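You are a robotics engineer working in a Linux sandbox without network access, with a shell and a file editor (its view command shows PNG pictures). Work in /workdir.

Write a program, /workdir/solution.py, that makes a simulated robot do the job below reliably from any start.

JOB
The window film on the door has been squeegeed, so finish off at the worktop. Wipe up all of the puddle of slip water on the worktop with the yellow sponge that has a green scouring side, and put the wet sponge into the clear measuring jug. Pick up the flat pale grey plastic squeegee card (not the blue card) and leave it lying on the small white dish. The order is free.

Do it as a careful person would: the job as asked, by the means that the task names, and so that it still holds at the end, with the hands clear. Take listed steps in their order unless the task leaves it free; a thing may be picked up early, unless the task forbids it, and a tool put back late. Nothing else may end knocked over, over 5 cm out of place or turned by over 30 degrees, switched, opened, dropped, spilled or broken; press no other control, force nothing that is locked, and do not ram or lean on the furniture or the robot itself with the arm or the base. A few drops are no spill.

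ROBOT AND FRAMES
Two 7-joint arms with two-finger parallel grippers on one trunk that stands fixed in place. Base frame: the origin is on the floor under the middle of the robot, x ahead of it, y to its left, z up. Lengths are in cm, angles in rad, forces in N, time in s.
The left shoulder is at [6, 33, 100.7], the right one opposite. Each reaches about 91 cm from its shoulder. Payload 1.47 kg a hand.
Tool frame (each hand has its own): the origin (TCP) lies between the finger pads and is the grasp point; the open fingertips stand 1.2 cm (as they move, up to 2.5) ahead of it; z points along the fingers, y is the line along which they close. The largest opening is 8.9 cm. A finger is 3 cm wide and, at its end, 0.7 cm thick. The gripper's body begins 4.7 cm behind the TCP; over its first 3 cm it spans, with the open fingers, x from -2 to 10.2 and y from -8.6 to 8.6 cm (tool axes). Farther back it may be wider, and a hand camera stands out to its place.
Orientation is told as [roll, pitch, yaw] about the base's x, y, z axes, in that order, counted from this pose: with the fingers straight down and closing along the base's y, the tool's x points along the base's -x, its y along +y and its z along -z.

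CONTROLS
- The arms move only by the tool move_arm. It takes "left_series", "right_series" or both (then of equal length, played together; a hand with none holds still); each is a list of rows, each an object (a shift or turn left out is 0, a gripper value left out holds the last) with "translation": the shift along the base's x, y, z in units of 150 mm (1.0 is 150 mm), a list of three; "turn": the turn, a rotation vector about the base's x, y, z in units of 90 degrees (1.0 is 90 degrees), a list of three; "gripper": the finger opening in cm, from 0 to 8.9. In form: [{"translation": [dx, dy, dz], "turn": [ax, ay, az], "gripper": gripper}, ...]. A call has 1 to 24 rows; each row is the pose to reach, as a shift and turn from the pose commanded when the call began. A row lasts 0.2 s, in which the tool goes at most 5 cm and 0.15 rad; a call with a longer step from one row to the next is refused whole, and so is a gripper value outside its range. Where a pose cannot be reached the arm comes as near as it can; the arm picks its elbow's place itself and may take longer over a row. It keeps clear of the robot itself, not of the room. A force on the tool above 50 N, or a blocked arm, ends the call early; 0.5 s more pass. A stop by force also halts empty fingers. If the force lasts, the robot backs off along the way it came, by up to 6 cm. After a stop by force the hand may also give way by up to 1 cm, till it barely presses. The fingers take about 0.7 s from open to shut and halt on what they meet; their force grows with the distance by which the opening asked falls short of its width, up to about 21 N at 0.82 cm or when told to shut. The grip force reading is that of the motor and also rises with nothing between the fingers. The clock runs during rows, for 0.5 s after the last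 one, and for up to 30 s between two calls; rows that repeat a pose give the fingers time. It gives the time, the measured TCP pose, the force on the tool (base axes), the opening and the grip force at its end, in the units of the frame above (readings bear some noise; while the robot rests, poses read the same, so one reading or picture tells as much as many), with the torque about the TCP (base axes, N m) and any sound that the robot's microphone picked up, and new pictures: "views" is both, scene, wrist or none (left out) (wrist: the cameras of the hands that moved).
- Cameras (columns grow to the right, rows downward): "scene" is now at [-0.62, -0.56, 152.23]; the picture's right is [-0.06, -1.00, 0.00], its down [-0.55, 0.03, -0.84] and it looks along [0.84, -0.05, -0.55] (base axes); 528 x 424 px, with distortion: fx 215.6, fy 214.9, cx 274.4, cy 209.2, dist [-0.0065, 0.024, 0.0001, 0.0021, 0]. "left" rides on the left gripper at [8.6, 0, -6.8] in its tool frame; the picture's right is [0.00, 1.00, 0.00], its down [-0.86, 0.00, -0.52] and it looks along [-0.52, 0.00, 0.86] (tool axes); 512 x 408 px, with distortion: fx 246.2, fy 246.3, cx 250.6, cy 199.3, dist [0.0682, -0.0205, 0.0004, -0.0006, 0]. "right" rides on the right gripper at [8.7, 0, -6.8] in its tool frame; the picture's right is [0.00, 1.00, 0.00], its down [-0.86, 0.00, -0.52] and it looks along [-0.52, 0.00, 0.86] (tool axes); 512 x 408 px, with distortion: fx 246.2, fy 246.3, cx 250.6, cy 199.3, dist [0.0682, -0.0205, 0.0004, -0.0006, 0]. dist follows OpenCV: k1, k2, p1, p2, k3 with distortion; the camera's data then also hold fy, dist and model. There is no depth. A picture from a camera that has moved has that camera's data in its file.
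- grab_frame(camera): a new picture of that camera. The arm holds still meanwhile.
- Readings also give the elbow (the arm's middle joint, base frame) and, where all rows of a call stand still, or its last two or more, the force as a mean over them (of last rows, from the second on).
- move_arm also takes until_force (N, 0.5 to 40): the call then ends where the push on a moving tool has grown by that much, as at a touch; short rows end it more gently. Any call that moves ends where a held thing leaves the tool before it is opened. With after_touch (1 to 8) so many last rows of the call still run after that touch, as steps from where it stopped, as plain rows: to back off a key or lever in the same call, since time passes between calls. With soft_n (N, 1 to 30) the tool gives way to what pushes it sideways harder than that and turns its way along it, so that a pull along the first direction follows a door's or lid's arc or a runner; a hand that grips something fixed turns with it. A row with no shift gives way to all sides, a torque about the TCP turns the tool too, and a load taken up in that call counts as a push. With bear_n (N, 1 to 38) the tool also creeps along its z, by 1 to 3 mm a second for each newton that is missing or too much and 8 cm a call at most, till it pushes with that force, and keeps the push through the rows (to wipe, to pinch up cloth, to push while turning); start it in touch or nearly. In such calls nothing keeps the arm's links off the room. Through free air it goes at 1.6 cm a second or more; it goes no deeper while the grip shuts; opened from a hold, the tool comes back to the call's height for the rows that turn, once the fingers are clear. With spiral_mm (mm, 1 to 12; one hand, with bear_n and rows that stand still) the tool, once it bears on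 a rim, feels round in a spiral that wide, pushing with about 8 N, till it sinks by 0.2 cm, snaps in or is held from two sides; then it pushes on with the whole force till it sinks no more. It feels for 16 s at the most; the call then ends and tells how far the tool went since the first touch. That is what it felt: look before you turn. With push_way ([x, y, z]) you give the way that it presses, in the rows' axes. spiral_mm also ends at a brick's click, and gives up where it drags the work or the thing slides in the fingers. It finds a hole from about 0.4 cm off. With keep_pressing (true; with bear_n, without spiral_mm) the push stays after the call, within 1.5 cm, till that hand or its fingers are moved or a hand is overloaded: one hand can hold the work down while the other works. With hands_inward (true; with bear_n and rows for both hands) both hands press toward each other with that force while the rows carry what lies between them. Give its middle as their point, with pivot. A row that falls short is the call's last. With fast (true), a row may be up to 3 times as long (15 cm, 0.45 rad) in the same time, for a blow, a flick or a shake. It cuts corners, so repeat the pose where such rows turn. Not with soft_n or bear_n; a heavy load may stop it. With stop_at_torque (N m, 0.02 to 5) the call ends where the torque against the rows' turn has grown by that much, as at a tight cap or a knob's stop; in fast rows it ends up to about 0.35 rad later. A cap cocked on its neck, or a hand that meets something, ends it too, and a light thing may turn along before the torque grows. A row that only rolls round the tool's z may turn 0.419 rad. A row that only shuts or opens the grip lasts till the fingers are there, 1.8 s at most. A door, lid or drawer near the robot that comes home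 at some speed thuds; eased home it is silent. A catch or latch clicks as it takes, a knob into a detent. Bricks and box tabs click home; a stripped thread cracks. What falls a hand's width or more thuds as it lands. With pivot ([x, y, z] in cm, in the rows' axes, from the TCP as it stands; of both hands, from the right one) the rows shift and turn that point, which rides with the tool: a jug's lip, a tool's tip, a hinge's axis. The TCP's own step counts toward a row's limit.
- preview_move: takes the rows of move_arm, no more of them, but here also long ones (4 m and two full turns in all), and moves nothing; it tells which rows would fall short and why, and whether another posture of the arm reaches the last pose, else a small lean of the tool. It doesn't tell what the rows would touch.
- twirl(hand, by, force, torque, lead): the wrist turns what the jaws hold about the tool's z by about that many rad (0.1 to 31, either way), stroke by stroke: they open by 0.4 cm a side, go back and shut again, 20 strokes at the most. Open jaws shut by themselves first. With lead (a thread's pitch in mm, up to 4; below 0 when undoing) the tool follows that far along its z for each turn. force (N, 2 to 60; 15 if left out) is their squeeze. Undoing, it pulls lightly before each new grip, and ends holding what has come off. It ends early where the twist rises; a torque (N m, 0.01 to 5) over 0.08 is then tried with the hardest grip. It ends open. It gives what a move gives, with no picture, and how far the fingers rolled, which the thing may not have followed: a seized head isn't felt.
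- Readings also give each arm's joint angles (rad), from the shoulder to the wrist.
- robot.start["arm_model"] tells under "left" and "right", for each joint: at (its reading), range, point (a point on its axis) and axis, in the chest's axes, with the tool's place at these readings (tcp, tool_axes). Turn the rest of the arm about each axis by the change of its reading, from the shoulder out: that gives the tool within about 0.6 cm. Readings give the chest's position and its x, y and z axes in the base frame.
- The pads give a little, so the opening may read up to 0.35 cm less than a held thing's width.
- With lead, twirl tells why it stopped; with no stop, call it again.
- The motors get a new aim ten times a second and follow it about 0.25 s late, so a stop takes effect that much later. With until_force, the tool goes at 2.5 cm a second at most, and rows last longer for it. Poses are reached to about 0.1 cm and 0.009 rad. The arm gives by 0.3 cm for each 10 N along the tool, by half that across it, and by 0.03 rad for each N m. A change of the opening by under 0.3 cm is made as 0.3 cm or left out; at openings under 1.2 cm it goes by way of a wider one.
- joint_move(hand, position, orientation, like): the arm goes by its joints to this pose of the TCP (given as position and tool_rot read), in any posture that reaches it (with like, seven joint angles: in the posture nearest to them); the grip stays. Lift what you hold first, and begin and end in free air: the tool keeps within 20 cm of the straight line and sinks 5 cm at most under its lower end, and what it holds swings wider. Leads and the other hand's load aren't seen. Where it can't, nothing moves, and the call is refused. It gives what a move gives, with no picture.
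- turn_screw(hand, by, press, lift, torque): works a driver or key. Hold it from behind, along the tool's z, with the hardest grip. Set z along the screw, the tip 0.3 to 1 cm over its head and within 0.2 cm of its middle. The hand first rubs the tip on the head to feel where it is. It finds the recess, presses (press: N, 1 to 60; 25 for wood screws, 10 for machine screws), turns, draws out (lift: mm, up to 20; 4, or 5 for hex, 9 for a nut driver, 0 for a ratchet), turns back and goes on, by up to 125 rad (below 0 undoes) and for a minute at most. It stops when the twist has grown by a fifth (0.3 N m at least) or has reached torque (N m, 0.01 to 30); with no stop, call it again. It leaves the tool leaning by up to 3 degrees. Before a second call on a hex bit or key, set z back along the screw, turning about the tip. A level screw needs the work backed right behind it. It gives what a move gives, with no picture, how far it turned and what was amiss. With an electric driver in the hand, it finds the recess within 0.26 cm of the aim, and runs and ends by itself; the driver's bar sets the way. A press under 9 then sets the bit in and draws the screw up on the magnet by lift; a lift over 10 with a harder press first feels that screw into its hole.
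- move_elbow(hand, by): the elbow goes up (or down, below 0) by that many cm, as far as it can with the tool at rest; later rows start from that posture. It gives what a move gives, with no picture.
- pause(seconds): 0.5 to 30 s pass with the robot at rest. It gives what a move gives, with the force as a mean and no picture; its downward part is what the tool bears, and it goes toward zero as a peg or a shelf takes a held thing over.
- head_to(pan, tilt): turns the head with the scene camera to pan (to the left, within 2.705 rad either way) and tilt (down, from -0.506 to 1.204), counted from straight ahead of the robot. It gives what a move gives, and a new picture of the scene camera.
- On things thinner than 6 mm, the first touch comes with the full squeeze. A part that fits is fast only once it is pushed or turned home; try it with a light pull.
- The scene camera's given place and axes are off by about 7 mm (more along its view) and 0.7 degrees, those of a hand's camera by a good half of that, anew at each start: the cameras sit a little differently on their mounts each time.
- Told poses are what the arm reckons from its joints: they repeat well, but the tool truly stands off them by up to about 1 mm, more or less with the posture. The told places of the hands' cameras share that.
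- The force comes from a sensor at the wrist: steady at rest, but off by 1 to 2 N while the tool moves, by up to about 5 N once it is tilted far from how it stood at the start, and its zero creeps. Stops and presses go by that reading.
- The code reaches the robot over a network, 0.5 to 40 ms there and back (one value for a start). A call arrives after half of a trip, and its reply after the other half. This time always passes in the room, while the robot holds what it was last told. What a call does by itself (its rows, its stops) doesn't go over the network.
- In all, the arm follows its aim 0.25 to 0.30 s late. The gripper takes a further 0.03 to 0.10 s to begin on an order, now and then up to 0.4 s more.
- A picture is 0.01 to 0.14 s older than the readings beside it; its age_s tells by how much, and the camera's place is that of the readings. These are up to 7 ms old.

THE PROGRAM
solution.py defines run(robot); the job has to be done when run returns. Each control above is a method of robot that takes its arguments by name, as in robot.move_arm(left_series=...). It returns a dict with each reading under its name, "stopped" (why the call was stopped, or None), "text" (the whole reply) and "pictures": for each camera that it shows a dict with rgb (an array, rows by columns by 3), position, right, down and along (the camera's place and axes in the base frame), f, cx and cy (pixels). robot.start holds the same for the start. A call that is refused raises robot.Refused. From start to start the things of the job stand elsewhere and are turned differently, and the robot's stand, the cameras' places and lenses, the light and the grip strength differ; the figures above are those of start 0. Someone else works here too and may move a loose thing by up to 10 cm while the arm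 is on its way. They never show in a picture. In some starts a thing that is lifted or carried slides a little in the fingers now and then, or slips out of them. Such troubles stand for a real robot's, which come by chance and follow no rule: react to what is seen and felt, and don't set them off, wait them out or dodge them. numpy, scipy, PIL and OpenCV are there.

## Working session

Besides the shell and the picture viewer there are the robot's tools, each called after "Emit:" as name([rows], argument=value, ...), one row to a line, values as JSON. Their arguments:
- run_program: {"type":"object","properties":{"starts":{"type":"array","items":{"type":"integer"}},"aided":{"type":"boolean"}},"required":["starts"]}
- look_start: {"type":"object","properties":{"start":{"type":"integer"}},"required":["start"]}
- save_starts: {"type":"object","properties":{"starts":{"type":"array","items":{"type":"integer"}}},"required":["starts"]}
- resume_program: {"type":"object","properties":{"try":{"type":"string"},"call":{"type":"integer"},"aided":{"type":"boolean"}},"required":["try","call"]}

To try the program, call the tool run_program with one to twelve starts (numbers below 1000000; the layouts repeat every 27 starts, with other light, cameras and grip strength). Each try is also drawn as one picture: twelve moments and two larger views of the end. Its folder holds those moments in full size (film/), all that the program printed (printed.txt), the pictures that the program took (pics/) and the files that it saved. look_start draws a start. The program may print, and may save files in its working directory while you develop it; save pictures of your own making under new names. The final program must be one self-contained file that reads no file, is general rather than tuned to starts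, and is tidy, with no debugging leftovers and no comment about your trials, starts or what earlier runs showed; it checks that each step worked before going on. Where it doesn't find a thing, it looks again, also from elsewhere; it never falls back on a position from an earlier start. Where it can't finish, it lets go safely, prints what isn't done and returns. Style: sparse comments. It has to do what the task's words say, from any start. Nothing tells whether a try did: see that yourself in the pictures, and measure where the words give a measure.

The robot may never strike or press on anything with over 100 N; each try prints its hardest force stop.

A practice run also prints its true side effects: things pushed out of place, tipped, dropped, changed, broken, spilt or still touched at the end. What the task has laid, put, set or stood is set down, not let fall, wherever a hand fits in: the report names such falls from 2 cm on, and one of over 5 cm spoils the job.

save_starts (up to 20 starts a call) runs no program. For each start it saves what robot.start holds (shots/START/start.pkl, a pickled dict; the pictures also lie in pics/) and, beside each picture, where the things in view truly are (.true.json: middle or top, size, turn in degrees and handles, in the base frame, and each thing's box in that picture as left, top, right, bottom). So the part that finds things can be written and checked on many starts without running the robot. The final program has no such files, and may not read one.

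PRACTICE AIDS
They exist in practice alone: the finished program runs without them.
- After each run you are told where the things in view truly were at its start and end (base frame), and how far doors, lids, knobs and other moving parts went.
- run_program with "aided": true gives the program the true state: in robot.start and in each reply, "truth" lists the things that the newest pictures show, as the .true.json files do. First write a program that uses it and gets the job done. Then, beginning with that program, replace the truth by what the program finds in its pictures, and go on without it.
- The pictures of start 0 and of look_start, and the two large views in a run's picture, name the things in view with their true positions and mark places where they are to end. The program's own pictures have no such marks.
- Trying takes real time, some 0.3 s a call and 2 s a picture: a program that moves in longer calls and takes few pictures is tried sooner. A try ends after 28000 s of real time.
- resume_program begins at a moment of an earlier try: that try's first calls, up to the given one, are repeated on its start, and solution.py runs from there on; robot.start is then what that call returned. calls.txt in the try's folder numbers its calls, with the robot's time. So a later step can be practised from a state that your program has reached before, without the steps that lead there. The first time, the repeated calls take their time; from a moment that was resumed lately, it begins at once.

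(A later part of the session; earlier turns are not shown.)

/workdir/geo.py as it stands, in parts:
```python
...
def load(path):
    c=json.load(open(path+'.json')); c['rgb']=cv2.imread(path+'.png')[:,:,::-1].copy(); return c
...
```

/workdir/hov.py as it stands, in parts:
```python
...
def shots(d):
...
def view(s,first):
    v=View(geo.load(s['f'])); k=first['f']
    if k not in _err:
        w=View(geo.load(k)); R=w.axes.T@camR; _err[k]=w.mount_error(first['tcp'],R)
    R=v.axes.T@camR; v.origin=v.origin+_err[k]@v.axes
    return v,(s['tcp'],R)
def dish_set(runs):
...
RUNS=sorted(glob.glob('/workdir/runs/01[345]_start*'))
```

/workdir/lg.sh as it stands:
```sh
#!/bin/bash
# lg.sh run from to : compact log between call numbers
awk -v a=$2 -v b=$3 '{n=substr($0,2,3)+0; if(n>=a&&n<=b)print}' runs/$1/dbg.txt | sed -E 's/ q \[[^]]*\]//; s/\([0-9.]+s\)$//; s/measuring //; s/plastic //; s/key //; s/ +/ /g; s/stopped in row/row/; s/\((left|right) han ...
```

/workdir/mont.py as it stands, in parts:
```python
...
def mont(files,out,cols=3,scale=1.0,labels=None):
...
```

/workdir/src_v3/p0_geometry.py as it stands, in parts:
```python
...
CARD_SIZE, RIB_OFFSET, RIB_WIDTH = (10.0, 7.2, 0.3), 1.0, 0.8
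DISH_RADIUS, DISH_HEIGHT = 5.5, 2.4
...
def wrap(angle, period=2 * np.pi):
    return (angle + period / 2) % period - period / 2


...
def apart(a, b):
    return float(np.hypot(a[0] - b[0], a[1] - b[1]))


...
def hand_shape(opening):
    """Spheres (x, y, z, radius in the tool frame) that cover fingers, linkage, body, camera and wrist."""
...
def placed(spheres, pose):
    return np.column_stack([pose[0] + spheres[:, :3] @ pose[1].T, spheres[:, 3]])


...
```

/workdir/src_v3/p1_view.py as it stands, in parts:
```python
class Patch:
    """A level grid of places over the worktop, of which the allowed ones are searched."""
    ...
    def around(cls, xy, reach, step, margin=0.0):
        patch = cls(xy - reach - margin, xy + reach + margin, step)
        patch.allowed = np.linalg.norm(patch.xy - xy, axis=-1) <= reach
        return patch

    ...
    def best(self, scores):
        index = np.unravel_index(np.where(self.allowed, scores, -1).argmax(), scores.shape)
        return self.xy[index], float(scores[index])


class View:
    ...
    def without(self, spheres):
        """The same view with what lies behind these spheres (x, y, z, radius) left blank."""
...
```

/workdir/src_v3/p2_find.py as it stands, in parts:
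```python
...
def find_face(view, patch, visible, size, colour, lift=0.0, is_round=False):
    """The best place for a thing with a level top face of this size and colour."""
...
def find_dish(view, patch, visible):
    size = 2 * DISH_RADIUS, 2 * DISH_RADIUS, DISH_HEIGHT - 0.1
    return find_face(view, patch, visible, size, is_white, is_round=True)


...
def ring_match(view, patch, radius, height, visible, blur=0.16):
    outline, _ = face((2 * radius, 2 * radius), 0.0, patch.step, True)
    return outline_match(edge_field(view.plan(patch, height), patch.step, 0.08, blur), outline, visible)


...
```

Emit:
run_program(starts=[27,28,29,30,31,32,33,34,35,36,37,38], aided=true)

```text
start 27: the program ran to its end; ended at 88 s after 55 calls; force stops 0; side effects: card is still touched; sponge was laid on the spill, not wiped over it; picture: runs/026_start27/film.png
truly, at the start (base frame, cm): sponge middle [77.9, 16.7, 92.6]; measuring jug middle [72.5, 47.3, 98.2], turned 169.0 degrees; plastic card middle [54.4, -33.2, 91.3], turned 51.0 degrees; key dish middle [70.9, -42.8, 92.2], turned -99.0 degrees; shelf lamp dimmer middle [45.4, 78.9, 115.2], turned to 0.0 degrees (shut 0.0, open 270.0); porch lamp dimmer middle [49.0, 78.9, 115.2], turned to 0.0 degrees (shut 0.0, open 270.0)
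truly, at the end (base frame, cm): sponge middle [77.9, 16.7, 92.6]; measuring jug middle [72.5, 47.3, 98.2], turned 169.0 degrees; plastic card middle [73.6, -46.8, 96.6], turned 51.0 degrees; key dish middle [70.9, -42.8, 92.2], turned -99.0 degrees; tape measure middle [82.0, -46.0, 94.3], turned 70.0 degrees; door key middle [83.6, -31.8, 91.1], turned 30.0 degrees; pencil middle [81.0, -67.0, 91.4], turned 82.0 degrees; marker pen middle [88.0, -66.0, 91.9], turned 97.0 degrees; masking tape middle [100.0, -37.0, 92.2], turned 0.0 degrees; ruler middle [100.0, -70.0, 91.1], turned 88.0 degrees; sprayer trigger middle [85.5, 38.6, 111.5], turned to -0.0 degrees (shut 0.0, open 22.0); tool drawer middle [71.6, -10.8, 76.0], slid to 0.0 (shut 0.0, open 42.0); spray head middle [88.1, 39.6, 104.2], turned 20.0 degrees; microfibre cloth middle [91.3, -7.7, 91.1], its own corners [[78.5, -22.8, 91.2], [104.5, -20.8, 91.1], [103.1, 5.7, 91.1], [77.2, 3.7, 91.1]], 100% lying open
truly, parts that move: shelf lamp dimmer turns from 0 (shut) to 270 (open) degrees: 0 at the start, 0 to 0 on the way, 0 at the end; porch lamp dimmer turns from 0 (shut) to 270 (open) degrees: 0 at the start, 0 to 0 on the way, 0 at the end; sprayer trigger turns from 0 (shut) to 22 (open) degrees: -0 at the start, -0 to -0 on the way, -0 at the end; tool drawer slides from 0 (shut) to 420 (open) mm: 0 at the start, 0 to 0 on the way, 0 at the end
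let go at 4.1: lies 4.3 off, z 93.7, tilt 0, foot/top [93.4, 94.1]
let go at 4.7: lies 4.6 off, z 93.7, tilt 0, foot/top [93.4, 94.1]
trouble the arm fell short

start 28: the program ran to its end; ended at 39 s after 24 calls; force stops 0; side effects: sponge was laid on the spill, not wiped over it; picture: runs/026_start28/film.png
truly, at the start (base frame, cm): sponge middle [73.9, 13.2, 92.6]; measuring jug middle [67.3, 34.2, 98.2], turned 29.0 degrees; plastic card middle [69.2, -25.1, 91.3], turned 164.0 degrees; key dish middle [61.4, -42.0, 92.2], turned -23.0 degrees
truly, at the end (base frame, cm): sponge middle [73.9, 13.2, 92.6]; measuring jug middle [67.3, 34.2, 98.2], turned 29.0 degrees; plastic card middle [65.0, -35.2, 92.8], turned 155.0 degrees; key dish middle [61.4, -42.0, 92.2], turned -23.0 degrees; door key middle [81.6, -26.8, 91.1], turned 30.0 degrees; tape measure middle [87.0, -41.0, 94.3], turned 70.0 degrees; sprayer trigger middle [83.5, 43.6, 111.5], turned to -0.0 degrees (shut 0.0, open 22.0); spray head middle [86.1, 44.6, 104.2], turned 20.0 degrees
truly, parts that move: sprayer trigger turns from 0 (shut) to 22 (open) degrees: -0 at the start, -0 to -0 on the way, -0 at the end; tool drawer slides from 0 (shut) to 420 (open) mm: 0 at the start, 0 to 0 on the way, 0 at the end; tape drawer slides from 0 (shut) to 420 (open) mm: 0 at the start, 0 to 0 on the way, 0 at the end
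let go at 6.7: lies 7.7 off, z 92.8, tilt 24, foot/top [91.0, 94.5]

start 29: the program ran to its end; ended at 39 s after 24 calls; force stops 0; side effects: sponge was laid on the spill, not wiped over it; picture: runs/026_start29/film.png
truly, at the start (base frame, cm): sponge middle [64.5, 15.9, 92.6]; measuring jug middle [68.3, 40.5, 98.2], turned 156.0 degrees; plastic card middle [60.4, -17.6, 91.3], turned -177.0 degrees; key dish middle [63.0, -37.3, 92.2], turned -101.0 degrees
truly, at the end (base frame, cm): sponge middle [64.5, 15.9, 92.6]; measuring jug middle [68.3, 40.5, 98.2], turned 156.0 degrees; plastic card middle [65.1, -46.3, 91.3], turned -163.0 degrees; key dish middle [63.0, -37.3, 92.2], turned -101.0 degrees; tape measure middle [87.0, -41.0, 94.3], turned 70.0 degrees; pencil middle [86.0, -62.0, 91.4], turned 82.0 degrees
truly, parts that move: tool drawer slides from 0 (shut) to 420 (open) mm: 0 at the start, 0 to 0 on the way, 0 at the end; tape drawer slides from 0 (shut) to 420 (open) mm: 0 at the start, 0 to 0 on the way, 0 at the end
let go at 4.8: lies 9.2 off, z 91.3, tilt 0, foot/top [91.0, 91.7]

start 30: the program ran to its end; ended at 99 s after 58 calls; force stops 0; side effects: sponge was laid on the spill, not wiped over it; picture: runs/026_start30/film.png
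truly, at the start (base frame, cm): sponge middle [65.0, 12.3, 92.6]; measuring jug middle [60.7, 42.7, 98.2], turned -147.0 degrees; plastic card middle [59.0, -13.9, 91.3], turned -76.0 degrees; key dish middle [60.5, -37.5, 92.2], turned 95.0 degrees
truly, at the end (base frame, cm): sponge middle [65.0, 12.3, 92.6]; measuring jug middle [60.7, 42.7, 98.2], turned -147.0 degrees; plastic card middle [62.5, -28.8, 92.8], turned -71.0 degrees; key dish middle [60.5, -37.5, 92.2], turned 95.0 degrees; tape measure middle [82.0, -41.0, 94.3], turned 70.0 degrees; door key middle [85.9, -26.8, 91.1], turned 30.0 degrees; sprayer trigger middle [87.8, 43.6, 111.5], turned to -0.0 degrees (shut 0.0, open 22.0)
truly, parts that move: sprayer trigger turns from 0 (shut) to 22 (open) degrees: -0 at the start, -0 to -0 on the way, -0 at the end; tool drawer slides from 0 (shut) to 420 (open) mm: 0 at the start, 0 to 0 on the way, 0 at the end; tape drawer slides from 0 (shut) to 420 (open) mm: 0 at the start, 0 to 0 on the way, 0 at the end
trouble the held thing slipped out
let go at 4.0: lies 4.0 off, z 93.7, tilt 0, foot/top [93.4, 94.1]
let go at 8.8: lies 8.9 off, z 92.8, tilt 14, foot/top [91.0, 94.6]

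start 31: the program ran to its end; ended at 55 s after 27 calls; force stops 0; side effects: card is still touched; sponge was laid on the spill, not wiped over it; picture: runs/026_start31/film.png
truly, at the start (base frame, cm): sponge middle [68.4, 15.8, 92.6]; measuring jug middle [71.6, 46.1, 98.2], turned -17.0 degrees; plastic card middle [57.2, -17.7, 91.3], turned 126.0 degrees; key dish middle [72.0, -43.4, 92.2], turned -79.0 degrees
truly, at the end (base frame, cm): sponge middle [68.4, 15.8, 92.6]; measuring jug middle [71.6, 46.1, 98.2], turned -17.0 degrees; plastic card middle [64.6, -5.6, 116.4], turned -142.0 degrees; key dish middle [72.0, -43.4, 92.2], turned -79.0 degrees; door key middle [90.1, -21.8, 91.1], turned 30.0 degrees; microfibre cloth middle [96.3, 2.3, 91.1], its own corners [[83.5, -12.8, 91.2], [109.5, -10.8, 91.1], [108.1, 15.7, 91.1], [82.2, 13.7, 91.1]], 100% lying open; tape measure middle [87.0, -36.0, 94.3], turned 70.0 degrees; tool drawer middle [76.6, -0.8, 76.0], slid to 0.0 (shut 0.0, open 42.0)
truly, parts that move: tool drawer slides from 0 (shut) to 420 (open) mm: 0 at the start, 0 to 0 on the way, 0 at the end
trouble the arm fell short
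trouble the card is not to be seen
trouble the card is not to be seen

start 32: the program ran to its end; ended at 79 s after 40 calls; force stops 0; side effects: card is still touched; sponge was laid on the spill, not wiped over it; picture: runs/026_start32/film.png
truly, at the start (base frame, cm): sponge middle [55.6, 9.8, 92.6]; measuring jug middle [59.6, 33.3, 98.2], turned -76.0 degrees; plastic card middle [57.9, -36.7, 91.3], turned -120.0 degrees; key dish middle [69.3, -54.0, 92.2], turned -164.0 degrees
truly, at the end (base frame, cm): sponge middle [55.6, 9.8, 92.6]; measuring jug middle [59.6, 33.3, 98.2], turned -76.0 degrees; plastic card middle [64.6, -5.8, 116.4], turned -142.0 degrees; key dish middle [69.3, -54.0, 92.2], turned -164.0 degrees; microfibre cloth middle [91.3, -7.7, 91.1], its own corners [[78.5, -22.8, 91.2], [104.5, -20.8, 91.1], [103.1, 5.7, 91.1], [77.2, 3.7, 91.1]], 100% lying open; sprayer trigger middle [86.5, 38.6, 111.5], turned to -0.0 degrees (shut 0.0, open 22.0); door key middle [84.6, -31.8, 91.1], turned 30.0 degrees; tool drawer middle [71.6, -10.8, 76.0], slid to 0.0 (shut 0.0, open 42.0); spray head middle [89.1, 39.6, 104.2], turned 20.0 degrees
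truly, parts that move: sprayer trigger turns from 0 (shut) to 22 (open) degrees: -0 at the start, -0 to -0 on the way, -0 at the end; tool drawer slides from 0 (shut) to 420 (open) mm: 0 at the start, 0 to 0 on the way, 0 at the end
trouble the arm fell short
trouble the card is not to be seen
trouble the card is not to be seen

start 33: the program ran to its end; ended at 68 s after 44 calls; force stops 0; side effects: sponge was laid on the spill, not wiped over it; picture: runs/026_start33/film.png
truly, at the start (base frame, cm): sponge middle [69.6, 9.4, 92.6]; measuring jug middle [81.3, 46.7, 98.2], turned -104.0 degrees; plastic card middle [60.6, -36.9, 91.3], turned 171.0 degrees; key dish middle [68.5, -23.0, 92.2], turned -45.0 degrees
truly, at the end (base frame, cm): sponge middle [69.6, 9.4, 92.6]; measuring jug middle [81.3, 46.7, 98.2], turned -104.0 degrees; plastic card middle [77.5, -22.4, 92.7], turned 172.0 degrees; key dish middle [68.5, -23.0, 92.2], turned -46.0 degrees; tape measure middle [87.0, -41.0, 94.3], turned 70.0 degrees; door key middle [91.3, -26.8, 91.1], turned 30.0 degrees; masking tape middle [105.0, -32.0, 92.2], turned 0.0 degrees
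truly, parts that move: tool drawer slides from 0 (shut) to 420 (open) mm: 0 at the start, 0 to 0 on the way, 0 at the end; tape drawer slides from 0 (shut) to 420 (open) mm: 0 at the start, 0 to 0 on the way, 0 at the end
let go at 4.9: lies 5.0 off, z 93.7, tilt 0, foot/top [93.4, 94.1]
let go at 8.9: lies 9.0 off, z 92.7, tilt 17, foot/top [91.0, 94.5]

start 34: the program ran to its end; ended at 40 s after 24 calls; force stops 0; side effects: key dish was pushed out of place; sponge was laid on the spill, not wiped over it; picture: runs/026_start34/film.png
truly, at the start (base frame, cm): sponge middle [56.8, 24.1, 92.6]; measuring jug middle [62.9, 47.2, 98.2], turned -143.0 degrees; plastic card middle [65.4, -17.2, 91.3], turned -108.0 degrees; key dish middle [64.7, -30.3, 92.2], turned -91.0 degrees
truly, at the end (base frame, cm): sponge middle [56.8, 24.1, 92.6]; measuring jug middle [62.9, 47.2, 98.2], turned -143.0 degrees; plastic card middle [72.6, -35.1, 91.3], turned -113.0 degrees; key dish middle [66.9, -25.5, 92.2], turned -91.0 degrees; tape measure middle [82.0, -36.0, 94.3], turned 70.0 degrees; pencil middle [81.0, -57.0, 91.4], turned 82.0 degrees; door key middle [85.3, -21.8, 91.1], turned 30.0 degrees; marker pen middle [88.0, -56.0, 91.9], turned 97.0 degrees
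truly, parts that move: tool drawer slides from 0 (shut) to 420 (open) mm: 0 at the start, 0 to 0 on the way, 0 at the end; tape drawer slides from 0 (shut) to 420 (open) mm: 0 at the start, 0 to 0 on the way, 0 at the end
let go at 7.6: lies 11.2 off, z 91.3, tilt 0, foot/top [91.0, 91.7]

start 35: the program ran to its end; ended at 41 s after 24 calls; force stops 0; side effects: sponge was laid on the spill, not wiped over it; picture: runs/026_start35/film.png
truly, at the start (base frame, cm): sponge middle [78.2, 29.2, 92.6]; measuring jug middle [59.7, 39.5, 98.2], turned 46.0 degrees; plastic card middle [54.7, -19.0, 91.3], turned 127.0 degrees; key dish middle [63.5, -45.5, 92.2], turned 60.0 degrees; rear ceiling lamp dimmer middle [41.9, 83.9, 115.2], turned to 189.0 degrees (shut 0.0, open 270.0); shelf lamp dimmer middle [45.4, 83.9, 115.2], turned to 0.0 degrees (shut 0.0, open 270.0); porch lamp dimmer middle [49.0, 83.9, 115.2], turned to 0.0 degrees (shut 0.0, open 270.0)
truly, at the end (base frame, cm): sponge middle [78.2, 29.2, 92.6]; measuring jug middle [59.7, 39.5, 98.2], turned 46.0 degrees; plastic card middle [66.4, -52.9, 93.0], turned 127.0 degrees; key dish middle [63.5, -45.5, 92.2], turned 60.0 degrees; pencil middle [81.0, -62.0, 91.4], turned 82.0 degrees; tape measure middle [82.0, -41.0, 94.3], turned 70.0 degrees; marker pen middle [88.0, -61.0, 91.9], turned 97.0 degrees; sprayer trigger middle [88.5, 43.6, 111.5], turned to -0.0 degrees (shut 0.0, open 22.0)
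truly, parts that move: rear ceiling lamp dimmer turns from 0 (shut) to 270 (open) degrees: 189 at the start, 189 to 189 on the way, 189 at the end; shelf lamp dimmer turns from 0 (shut) to 270 (open) degrees: 0 at the start, 0 to 0 on the way, 0 at the end; porch lamp dimmer turns from 0 (shut) to 270 (open) degrees: 0 at the start, 0 to 0 on the way, 0 at the end; sprayer trigger turns from 0 (shut) to 22 (open) degrees: -0 at the start, -0 to -0 on the way, -0 at the end; tool drawer slides from 0 (shut) to 420 (open) mm: 0 at the start, 0 to 0 on the way, 0 at the end; tape drawer slides from 0 (shut) to 420 (open) mm: 0 at the start, 0 to 0 on the way, 0 at the end
let go at 6.9: lies 7.9 off, z 93.0, tilt 16, foot/top [91.0, 95.0]

start 36: the program ran to its end; ended at 96 s after 64 calls; force stops 0; side effects: sponge was laid on the spill, not wiped over it; picture: runs/026_start36/film.png
truly, at the start (base frame, cm): sponge middle [52.5, 2.5, 92.6]; measuring jug middle [65.6, 18.5, 98.2], turned -103.0 degrees; plastic card middle [68.4, -15.9, 91.3], turned 139.0 degrees; key dish middle [66.0, -30.4, 92.2], turned 66.0 degrees
truly, at the end (base frame, cm): sponge middle [52.5, 2.5, 92.6]; measuring jug middle [65.6, 18.5, 98.2], turned -103.0 degrees; plastic card middle [64.9, -28.0, 93.7], turned 138.0 degrees; key dish middle [66.0, -30.4, 92.2], turned 66.0 degrees; door key middle [76.7, -26.8, 91.1], turned 30.0 degrees; tape measure middle [82.0, -41.0, 94.3], turned 70.0 degrees; sprayer trigger middle [78.6, 43.6, 111.5], turned to -0.0 degrees (shut 0.0, open 22.0); spray head middle [81.2, 44.6, 104.2], turned 20.0 degrees
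truly, parts that move: sprayer trigger turns from 0 (shut) to 22 (open) degrees: -0 at the start, -0 to -0 on the way, -0 at the end; tool drawer slides from 0 (shut) to 420 (open) mm: 0 at the start, 0 to 0 on the way, 0 at the end; tape drawer slides from 0 (shut) to 420 (open) mm: 0 at the start, 0 to 0 on the way, 0 at the end
let go at 3.6: lies 3.3 off, z 93.7, tilt 0, foot/top [93.4, 94.1]
let go at 5.4: lies 5.0 off, z 93.7, tilt 0, foot/top [93.4, 94.1]
let go at 2.8: lies 2.6 off, z 93.7, tilt 0, foot/top [93.4, 94.1]

start 37: the program ran to its end; ended at 40 s after 24 calls; force stops 0; side effects: sponge was laid on the spill, not wiped over it; picture: runs/026_start37/film.png
truly, at the start (base frame, cm): sponge middle [53.6, 5.4, 92.6]; measuring jug middle [59.7, 32.6, 98.2], turned -31.0 degrees; plastic card middle [57.5, -30.4, 91.3], turned -28.0 degrees; key dish middle [61.1, -46.7, 92.2], turned -5.0 degrees
truly, at the end (base frame, cm): sponge middle [53.6, 5.4, 92.6]; measuring jug middle [59.7, 32.6, 98.2], turned -31.0 degrees; plastic card middle [69.9, -46.1, 92.8], turned -31.0 degrees; key dish middle [61.1, -46.7, 92.2], turned -5.0 degrees; tape measure middle [82.0, -41.0, 94.3], turned 70.0 degrees; pencil middle [81.0, -62.0, 91.4], turned 82.0 degrees; marker pen middle [88.0, -61.0, 91.9], turned 97.0 degrees; door key middle [84.3, -26.8, 91.1], turned 30.0 degrees; sprayer trigger middle [86.2, 43.6, 111.5], turned to -0.0 degrees (shut 0.0, open 22.0)
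truly, parts that move: sprayer trigger turns from 0 (shut) to 22 (open) degrees: -0 at the start, -0 to -0 on the way, -0 at the end; tool drawer slides from 0 (shut) to 420 (open) mm: 0 at the start, 0 to 0 on the way, 0 at the end
let go at 8.2: lies 8.8 off, z 92.8, tilt 14, foot/top [91.0, 94.7]

start 38: the program ran to its end; ended at 42 s after 25 calls; force stops 0; side effects: sponge was laid on the spill, not wiped over it; picture: runs/026_start38/film.png
truly, at the start (base frame, cm): sponge middle [60.6, 15.6, 92.6]; measuring jug middle [58.8, 41.4, 98.2], turned -23.0 degrees; plastic card middle [68.6, -35.8, 91.3], turned 13.0 degrees; key dish middle [67.7, -49.9, 92.2], turned 17.0 degrees
truly, at the end (base frame, cm): sponge middle [60.6, 15.6, 92.6]; measuring jug middle [58.8, 41.4, 98.2], turned -23.0 degrees; plastic card middle [66.0, -58.0, 92.7], turned 2.0 degrees; key dish middle [67.7, -49.9, 92.2], turned 17.0 degrees; sprayer trigger middle [78.8, 43.6, 111.5], turned to -0.0 degrees (shut 0.0, open 22.0); spray head middle [81.4, 44.6, 104.2], turned 20.0 degrees
truly, parts that move: sprayer trigger turns from 0 (shut) to 22 (open) degrees: -0 at the start, -0 to -0 on the way, -0 at the end; tool drawer slides from 0 (shut) to 420 (open) mm: 0 at the start, 0 to 0 on the way, 0 at the end
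let go at 5.9: lies 8.3 off, z 92.7, tilt 22, foot/top [91.0, 94.3]
```

```bash
cd /workdir && ./lg.sh 026_start34 4 24 | cut -c1-150; cat runs/026_start34/printed.txt; python3 - <<'E'
import glob,mont
fs=[]
for s in (28,30,33,35,37,38,29,34):
    p=sorted(glob.glob(f'/workdir/runs/026_start{s}/pics/*right.png'))
    fs+= [p[-4]]
mont.mont(fs,'/workdir/view/a.png',4,0.7,[f.split('/')[-3] for f in fs])
E
```

```text
4 pic right sponge[56.8, 24.1, 92.6] jug[62.9, 47.2, 98.2] card[65.4, -17.2, 91.3] dish[64.7, -30.3, 92.2]
4 sponge 0.85 -> Thing([56.8 24.1], 81, h3.2+0.0, s0.89) 
4 jug 0.85 -> Thing([64.2 48.3], 215, h14.5+0.0, s0.67) 
4 card 0.85 -> Thing([ 65.3 -17.4], 252, h0.3+0.0, s0.91) 
4 dish 0.85 -> Thing([ 64.7 -30.4], 0, h2.3+0.0, s0.99) 
4 unwind [ 56.2 -19.8 118.5] yaw-165 lean34>15 -> None 
5 right 7 [56.22, -19.82, 118.46] F [-1.1, -0.1, 0.4] o 8.89 0.1 
6 pic right sponge[56.8, 24.1, 92.6] jug[62.9, 47.2, 98.2] card[65.4, -17.2, 91.3] dish[64.7, -30.3, 92.2]
6 card 0.85 -> Thing([ 65.3 -17.3], 252, h0.3+0.0, s0.94) 
6 card_grasp -> [ 66.3 -17.6 93.8] yaw-108 lean0>90 
7 right 11 [66.17, -17.62, 98.29] F [-0.2, 0.3, 0.2] o 8.89 0.0 
8 pic right sponge[56.8, 24.1, 92.6] jug[62.9, 47.2, 98.2] card[65.4, -17.2, 91.3] dish[64.7, -30.3, 92.2]
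8 card 0.7 -> Thing([ 65.5 -17.2], 252, h0.3+0.0, s0.94) 
8 card_grasp -> [ 66.4 -17.5 93.8] yaw-108 lean0>90 
9 right 2 [66.39, -17.47, 98.32] F [-0.5, 0.3, 0.2] o 8.89 0.1 
10 right 3 [66.39, -17.47, 98.32] F [-0.4, 0.3, 0.2] o 2.55 0.0 
11 right 8 [66.4, -17.53, 94.95] F [-0.6, 0.0, 0.3] o 2.55 0.0 
12 right 22 [66.43, -17.53, 93.82] F [-0.8, 0.0, 0.9] o 2.55 0.1 row 17 : touch
13 right 3 [66.43, -17.53, 93.86] F [-0.5, 0.2, 0.9] o 0.79 27.8 
14 right 5 [66.45, -17.55, 97.6] F [-0.3, 0.2, 0.1] o 0.79 27.9 
14 dish_pose -> [ 65.7 -30.7 96.2] yaw-108 lean0>72 
15 right 9 [71.95, -34.88, 97.62] F [-0.3, -0.1, -0.2] o 0.79 28.1 
16 right 3 [71.96, -34.88, 97.63] F [-0.7, 0.1, 0.1] o 2.53 0.0 
17 right 6 [71.97, -34.92, 101.6] F [-0.2, 0.4, 0.3] o 2.53 0.1 
18 right 3 [71.96, -34.92, 101.6] F [-0.2, 0.4, 0.1] o 8.89 0.0 
19 pic right sponge[56.8, 24.1, 92.6] jug[62.9, 47.2, 98.2] card[72.6, -35.1, 91.3] dish[66.9, -25.5, 92.2]
19 unwind [ 63.2 -34.8 118.5] yaw178 lean34>-2 -> None 
20 right 13 [63.16, -34.79, 118.56] F [-1.3, -0.4, 0.6] o 8.89 0.2 
21 pic right sponge[56.8, 24.1, 92.6] jug[62.9, 47.2, 98.2] card[72.6, -35.1, 91.3] dish[66.9, -25.5, 92.2]
21 unwind [ 64.7 -40.2 118.5] yaw-147 lean34>33 -> None 
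22 right 7 [64.66, -40.12, 118.54] F [-1.1, -0.3, 0.1] o 8.89 0.2 
23 pic right sponge[56.8, 24.1, 92.6] jug[62.9, 47.2, 98.2] card[72.6, -35.1, 91.3] dish[66.9, -25.5, 92.2]
24 pic right sponge[56.8, 24.1, 92.6] jug[62.9, 47.2, 98.2] card[72.6, -35.1, 91.3] dish[66.9, -25.5, 92.2]
24 dish 0.85 -> Thing([ 66.9 -25.6], 0, h2.3+0.0, s0.99) 
let go at 7.6: lies 11.2 off, z 91.3, tilt 0, foot/top [91.0, 91.7]
```

View /workdir/view/a.png

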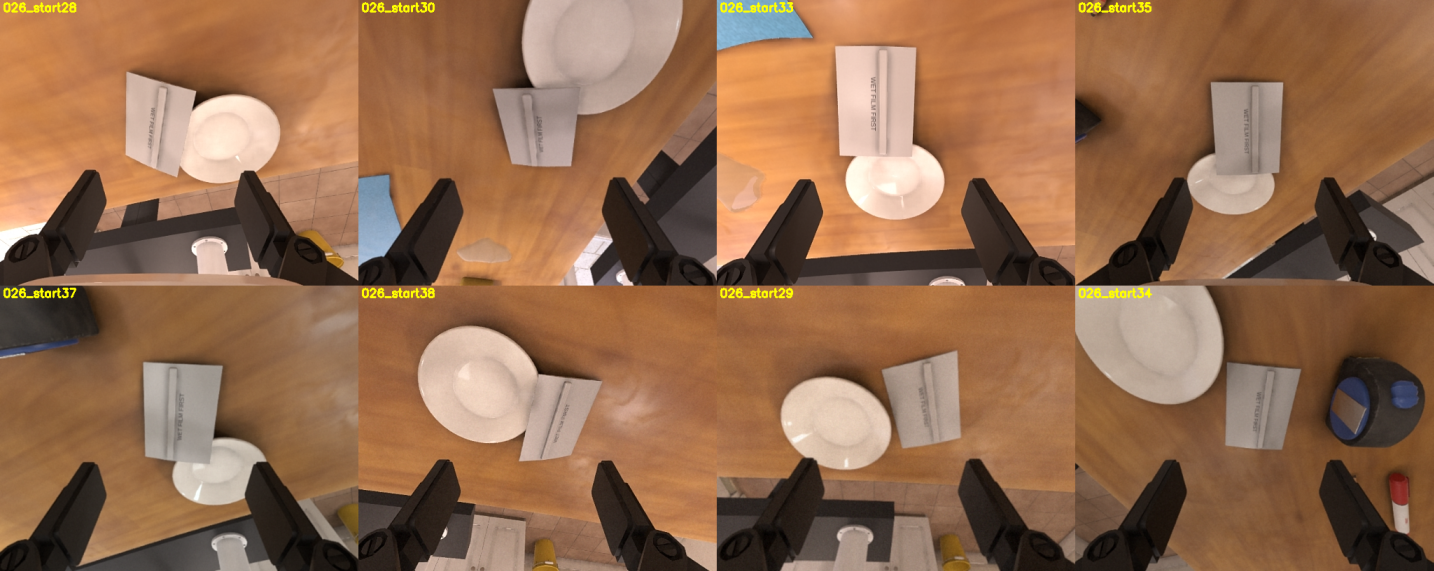

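```bash
cd /workdir && ls runs/026_start34/film; sed -n 12,22p runs/026_start34/calls.txt | cut -c1-160; python3 - <<'E'
import glob,mont
fs=sorted(glob.glob('/workdir/runs/026_start34/film/*.png'))
import cv2
print(cv2.imread(fs[0]).shape)
mont.mont(fs[5:11],'/workdir/view/a.png',3,0.7,[f.split('/')[-1] for f in fs[5:11]])
E
```

```text
00_0s.png
01_7s.png
02_7s.png
03_15s.png
04_21s.png
05_21s.png
06_26s.png
07_26s.png
08_31s.png
09_38s.png
10_38s.png
11_40s.png
12 24.7 s move_arm
13 26.2 s move_arm
14 27.8 s move_arm
15 30.1 s move_arm
16 31.4 s move_arm
17 33.1 s move_arm
18 34.9 s move_arm
19 34.9 s grab_frame
20 38.1 s move_arm
21 38.1 s grab_frame
22 40.1 s move_arm
(400, 640, 3)
```

View /workdir/view/a.png

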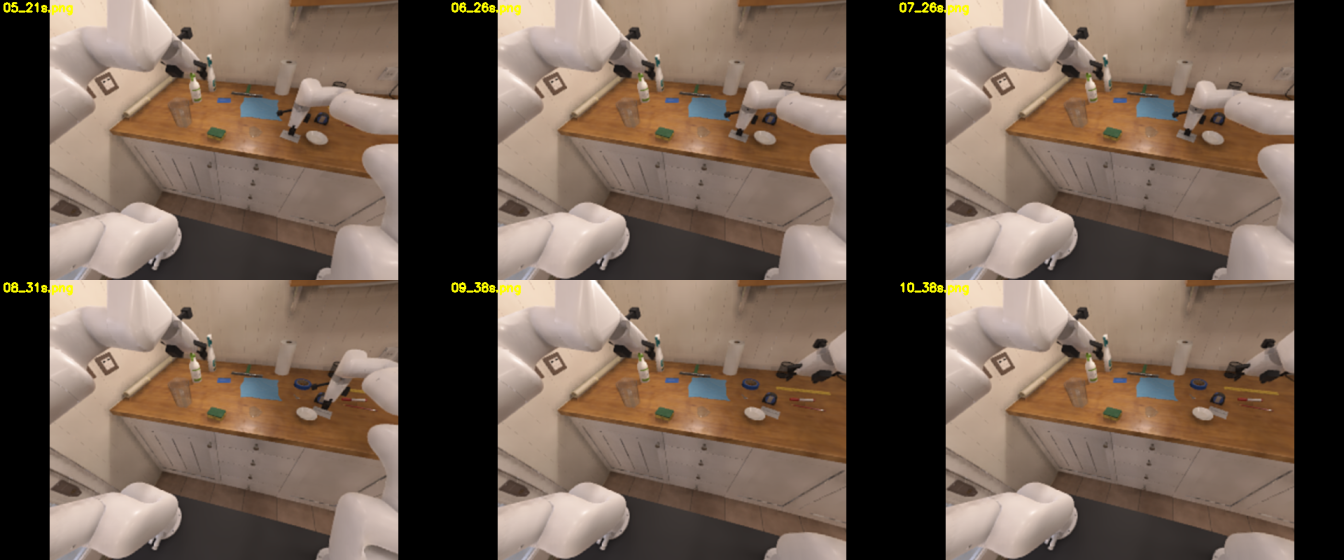

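```bash
cd /workdir && cat > t_lean.py <<'E'
from hov import *
import json,sys
for d in sorted(glob.glob('/workdir/runs/026_start*')):
    if not os.path.exists(d+'/notes.json'): continue
    notes={n['call']:n for n in json.load(open(d+'/notes.json'))}
    sh=[s for s in shots(d) if s['hand']=='right']
    for s in sh:
        n=notes.get(s['call'])
        if not n or not n['card'] or n['card']['centre'][2]>95: continue
        v,pose=view(s,sh[0]); v=v.without(placed(hand_shape(s['o']),pose))
        c=np.array(n['card']['centre']); dd=np.array(n['dish']['centre'])
        P=Patch.around(c[:2]+[1,1],11.5,0.3,margin=7)
        out=''
        for lift in (0,1.4,2.4):
            t=find_face(v,P,0.8,CARD_SIZE,is_grey,lift)
            out+=f" | {t.score:.2f} e{apart(t.xy,c):.1f} {np.degrees(wrap(t.yaw-np.radians(n['card']['yaw']),np.pi)):3.0f}"
        t=find_dish(v,P,0.85)
        print(d[-2:],s['call'],f"z{s['tcp'][2]:.0f} off{apart(c,dd):4.1f} t{n['card']['tilt']:2d} h{c[2]}",out,f"| dish {t.score:.2f} e{apart(t.xy,dd):.1f}")
E
python3 t_lean.py
cat > t_rim.py <<'E'
from hov import *
rows=[]
for name,s,v in dish_set(RUNS):
    dd=s['tr']['dish']; P=Patch.around(s['tr']['card'][:2],11.5,0.1,margin=7)
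    m=ring_match(v,P,DISH_RADIUS-0.03,DISH_HEIGHT-0.12,0.3,blur=0.08)
    xy,sc=P.best(m)
    far=np.linalg.norm(P.xy-dd[:2],axis=-1)>1.5
    rows.append(f"{name[2:]} off{apart(dd,s['tr']['card']):.1f} s{sc:.2f} e{apart(xy,dd):.1f} 2nd{m[far&P.allowed].max():.2f}")
for i in range(0,len(rows),3): print('  '.join(rows[i:i+3]))
E
python3 t_rim.py
```

```text
27 19 z102 off 4.3 t 0 h93.7  | 0.40 e0.9  -1 | 0.62 e0.6   0 | 0.80 e0.1   0 | dish 0.72 e0.4
27 21 z119 off 4.3 t 0 h93.7  | 0.61 e0.4   0 | 0.76 e0.1   0 | 0.74 e0.1   0 | dish 0.73 e0.1
27 23 z119 off 4.3 t 0 h93.7  | 0.64 e0.3   0 | 0.79 e0.1   0 | 0.79 e0.1   0 | dish 0.73 e0.2
27 39 z102 off 4.6 t 0 h93.7  | 0.42 e2.3   1 | 0.58 e0.7  -0 | 0.76 e0.2   1 | dish 0.67 e0.1
27 41 z119 off 4.6 t 0 h93.7  | 0.66 e0.3   1 | 0.77 e0.1  -0 | 0.77 e0.1  -0 | dish 0.68 e0.2
27 43 z119 off 4.6 t 0 h93.7  | 0.63 e0.3  -0 | 0.74 e0.0  -0 | 0.74 e0.2  -0 | dish 0.66 e0.1
28 19 z102 off 7.7 t24 h92.8  | 0.59 e0.5  -2 | 0.49 e0.8  -5 | 0.45 e0.9  -3 | dish 0.74 e0.3
28 21 z119 off 7.7 t24 h92.8  | 0.62 e0.3   2 | 0.62 e0.5   1 | 0.59 e0.7  -0 | dish 0.76 e0.3
28 23 z118 off 7.7 t24 h92.8  | 0.60 e0.3   1 | 0.60 e0.6  -0 | 0.57 e0.9  -0 | dish 0.77 e0.3
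29 19 z102 off 9.2 t 0 h91.3  | 0.94 e0.1  -0 | 0.61 e0.8  -2 | 0.46 e1.8  -0 | dish 0.99 e0.1
29 21 z118 off 9.2 t 0 h91.3  | 0.92 e0.1  -0 | 0.89 e0.3  -0 | 0.83 e0.5  -0 | dish 0.98 e0.1
29 23 z119 off 9.2 t 0 h91.3  | 0.92 e0.1  -0 | 0.90 e0.4  -0 | 0.83 e0.4  -0 | dish 0.99 e0.0
30 33 z102 off 4.0 t 0 h93.7  | 0.42 e2.2   0 | 0.59 e0.7   0 | 0.76 e0.2   0 | dish 0.69 e0.2
30 35 z119 off 4.0 t 0 h93.7  | 0.65 e0.2   0 | 0.76 e0.1   0 | 0.75 e0.1   0 | dish 0.72 e0.2
30 37 z119 off 4.0 t 0 h93.7  | 0.66 e0.2   0 | 0.79 e0.0   0 | 0.78 e0.1   0 | dish 0.71 e0.2
30 53 z102 off 8.9 t14 h92.8  | 0.63 e0.5   3 | 0.53 e0.5  -1 | 0.39 e1.7  -4 | dish 0.51 e0.1
30 55 z119 off 8.9 t14 h92.8  | 0.77 e0.1   0 | 0.75 e0.2   2 | 0.70 e0.4   2 | dish 0.85 e0.3
30 57 z119 off 8.9 t14 h92.8  | 0.75 e0.1   2 | 0.72 e0.3   2 | 0.66 e0.5   3 | dish 0.85 e0.4
33 19 z102 off 5.0 t 0 h93.7  | 0.44 e0.9   0 | 0.56 e0.4   0 | 0.72 e0.1   0 | dish 0.67 e0.2
33 21 z119 off 5.0 t 0 h93.7  | 0.61 e0.5   2 | 0.78 e0.3   0 | 0.79 e0.2   0 | dish 0.69 e0.1
33 23 z119 off 5.0 t 0 h93.7  | 0.63 e0.5   2 | 0.81 e0.3   0 | 0.82 e0.2   0 | dish 0.69 e0.1
33 39 z102 off 9.0 t17 h92.7  | 0.56 e0.2   0 | 0.74 e0.4  -1 | 0.72 e0.1  -1 | dish 0.77 e0.2
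33 41 z119 off 9.0 t17 h92.7  | 0.73 e0.3  -1 | 0.70 e0.4  -1 | 0.63 e0.6  -1 | dish 0.79 e0.1
33 43 z118 off 9.0 t17 h92.7  | 0.73 e0.5  -2 | 0.72 e0.5  -2 | 0.66 e0.5  -4 | dish 0.79 e0.2
34 19 z102 off11.2 t 0 h91.3  | 0.94 e0.1   1 | 0.52 e0.7   1 | 0.38 e9.8 -84 | dish 0.60 e0.2
34 21 z119 off11.2 t 0 h91.3  | 0.93 e0.1  -1 | 0.90 e0.3  -1 | 0.81 e0.5  -1 | dish 0.98 e0.1
34 23 z119 off11.2 t 0 h91.3  | 0.93 e0.2  -1 | 0.91 e0.4  -1 | 0.83 e0.6  -1 | dish 0.99 e0.1
35 19 z102 off 7.9 t16 h93.0  | 0.57 e0.3   2 | 0.63 e0.2   0 | 0.63 e0.2   2 | dish 0.67 e0.2
35 21 z119 off 7.9 t16 h93.0  | 0.70 e0.3   0 | 0.70 e0.5  -1 | 0.70 e0.6  -1 | dish 0.75 e0.1
35 23 z118 off 7.9 t16 h93.0  | 0.69 e0.4  -1 | 0.69 e0.4   0 | 0.69 e0.5  -2 | dish 0.75 e0.2
36 19 z102 off 3.3 t 0 h93.7  | 0.42 e2.3  -1 | 0.63 e0.5   0 | 0.81 e0.2   0 | dish 0.66 e0.2
36 21 z118 off 3.3 t 0 h93.7  | 0.67 e0.4   0 | 0.81 e0.2   0 | 0.79 e0.2  -1 | dish 0.65 e0.0
36 23 z119 off 3.3 t 0 h93.7  | 0.67 e0.4   0 | 0.80 e0.1  -1 | 0.79 e0.0  -1 | dish 0.66 e0.1
36 39 z102 off 5.0 t 0 h93.7  | 0.41 e2.4  -1 | 0.60 e0.5   0 | 0.75 e0.2  -1 | dish 0.70 e0.1
36 41 z118 off 5.0 t 0 h93.7  | 0.64 e0.4   0 | 0.76 e0.2   0 | 0.75 e0.2   0 | dish 0.73 e0.2
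36 43 z119 off 5.0 t 0 h93.7  | 0.63 e0.4   0 | 0.75 e0.2   0 | 0.76 e0.1   0 | dish 0.72 e0.2
36 59 z102 off 2.6 t 0 h93.7  | 0.38 e2.4   2 | 0.62 e0.5   0 | 0.83 e0.2   0 | dish 0.70 e0.1
36 61 z118 off 2.6 t 0 h93.7  | 0.59 e0.4   0 | 0.74 e0.3   0 | 0.75 e0.2   0 | dish 0.74 e0.1
36 63 z119 off 2.6 t 0 h93.7  | 0.63 e0.4   0 | 0.78 e0.2   0 | 0.78 e0.2   0 | dish 0.74 e0.0
37 19 z102 off 8.8 t14 h92.8  | 0.59 e0.2  -0 | 0.68 e0.1   1 | 0.70 e0.3  -2 | dish 0.69 e0.3
37 21 z118 off 8.8 t14 h92.8  | 0.76 e0.2   1 | 0.73 e0.1   1 | 0.67 e0.2  -0 | dish 0.85 e0.1
37 23 z119 off 8.8 t14 h92.8  | 0.76 e0.3  -0 | 0.72 e0.1  -0 | 0.66 e0.3  -0 | dish 0.84 e0.1
38 19 z102 off 8.3 t22 h92.7  | 0.45 e0.7   4 | 0.39 e0.4  10 | 0.35 e9.3  10 | dish 0.82 e0.2
38 21 z118 off 8.3 t22 h92.7  | 0.69 e0.1  -2 | 0.64 e0.3  -0 | 0.58 e0.6  -2 | dish 0.79 e0.1
38 24 z118 off 8.3 t22 h92.7  | 0.67 e0.6  -5 | 0.68 e0.4  -3 | 0.65 e1.1  -3 | dish 0.79 e0.1
3_start57 off0.3 s0.83 e0.1 2nd0.42  4_start54 off0.4 s0.93 e0.1 2nd0.35  4_start54 off0.3 s0.92 e0.1 2nd0.34
4_start54 off0.3 s0.91 e0.1 2nd0.38  4_start55 off0.1 s0.94 e0.2 2nd0.47  4_start55 off16.6 s0.39 e13.3 2nd0.39
4_start55 off31.0 s0.36 e40.8 2nd0.36  4_start56 off0.4 s0.95 e0.1 2nd0.48  4_start58 off0.4 s0.88 e0.1 2nd0.48
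4_start60 off0.2 s0.95 e0.1 2nd0.50  4_start61 off0.2 s0.89 e0.1 2nd0.46  4_start62 off0.4 s0.94 e0.3 2nd0.39
4_start63 off0.4 s0.95 e0.1 2nd0.39  5_start55 off0.2 s0.94 e0.1 2nd0.49  5_start64 off0.5 s0.96 e0.2 2nd0.45
5_start64 off0.4 s0.94 e0.3 2nd0.50  5_start64 off0.5 s0.95 e0.3 2nd0.44  5_start65 off0.4 s0.89 e0.1 2nd0.46
5_start65 off0.4 s0.88 e0.3 2nd0.51  5_start65 off0.3 s0.87 e0.4 2nd0.50  5_start66 off0.6 s0.96 e0.2 2nd0.55
5_start66 off0.6 s0.92 e0.1 2nd0.50  5_start66 off0.9 s0.97 e0.2 2nd0.48  5_start67 off0.4 s0.95 e0.1 2nd0.43
5_start67 off0.2 s0.96 e0.1 2nd0.43  5_start67 off0.2 s0.96 e0.1 2nd0.44  5_start68 off0.5 s0.93 e0.1 2nd0.44
5_start68 off0.6 s0.92 e0.1 2nd0.44  5_start68 off0.1 s0.96 e0.1 2nd0.47  5_start69 off0.4 s0.97 e0.1 2nd0.46
5_start69 off0.4 s0.98 e0.2 2nd0.46  5_start70 off0.2 s0.92 e0.1 2nd0.35  5_start70 off0.5 s0.87 e0.1 2nd0.31
5_start70 off0.7 s0.90 e0.2 2nd0.34  5_start71 off0.4 s0.90 e0.1 2nd0.37  5_start71 off0.3 s0.96 e0.2 2nd0.47
5_start71 off0.2 s0.96 e0.2 2nd0.47
```

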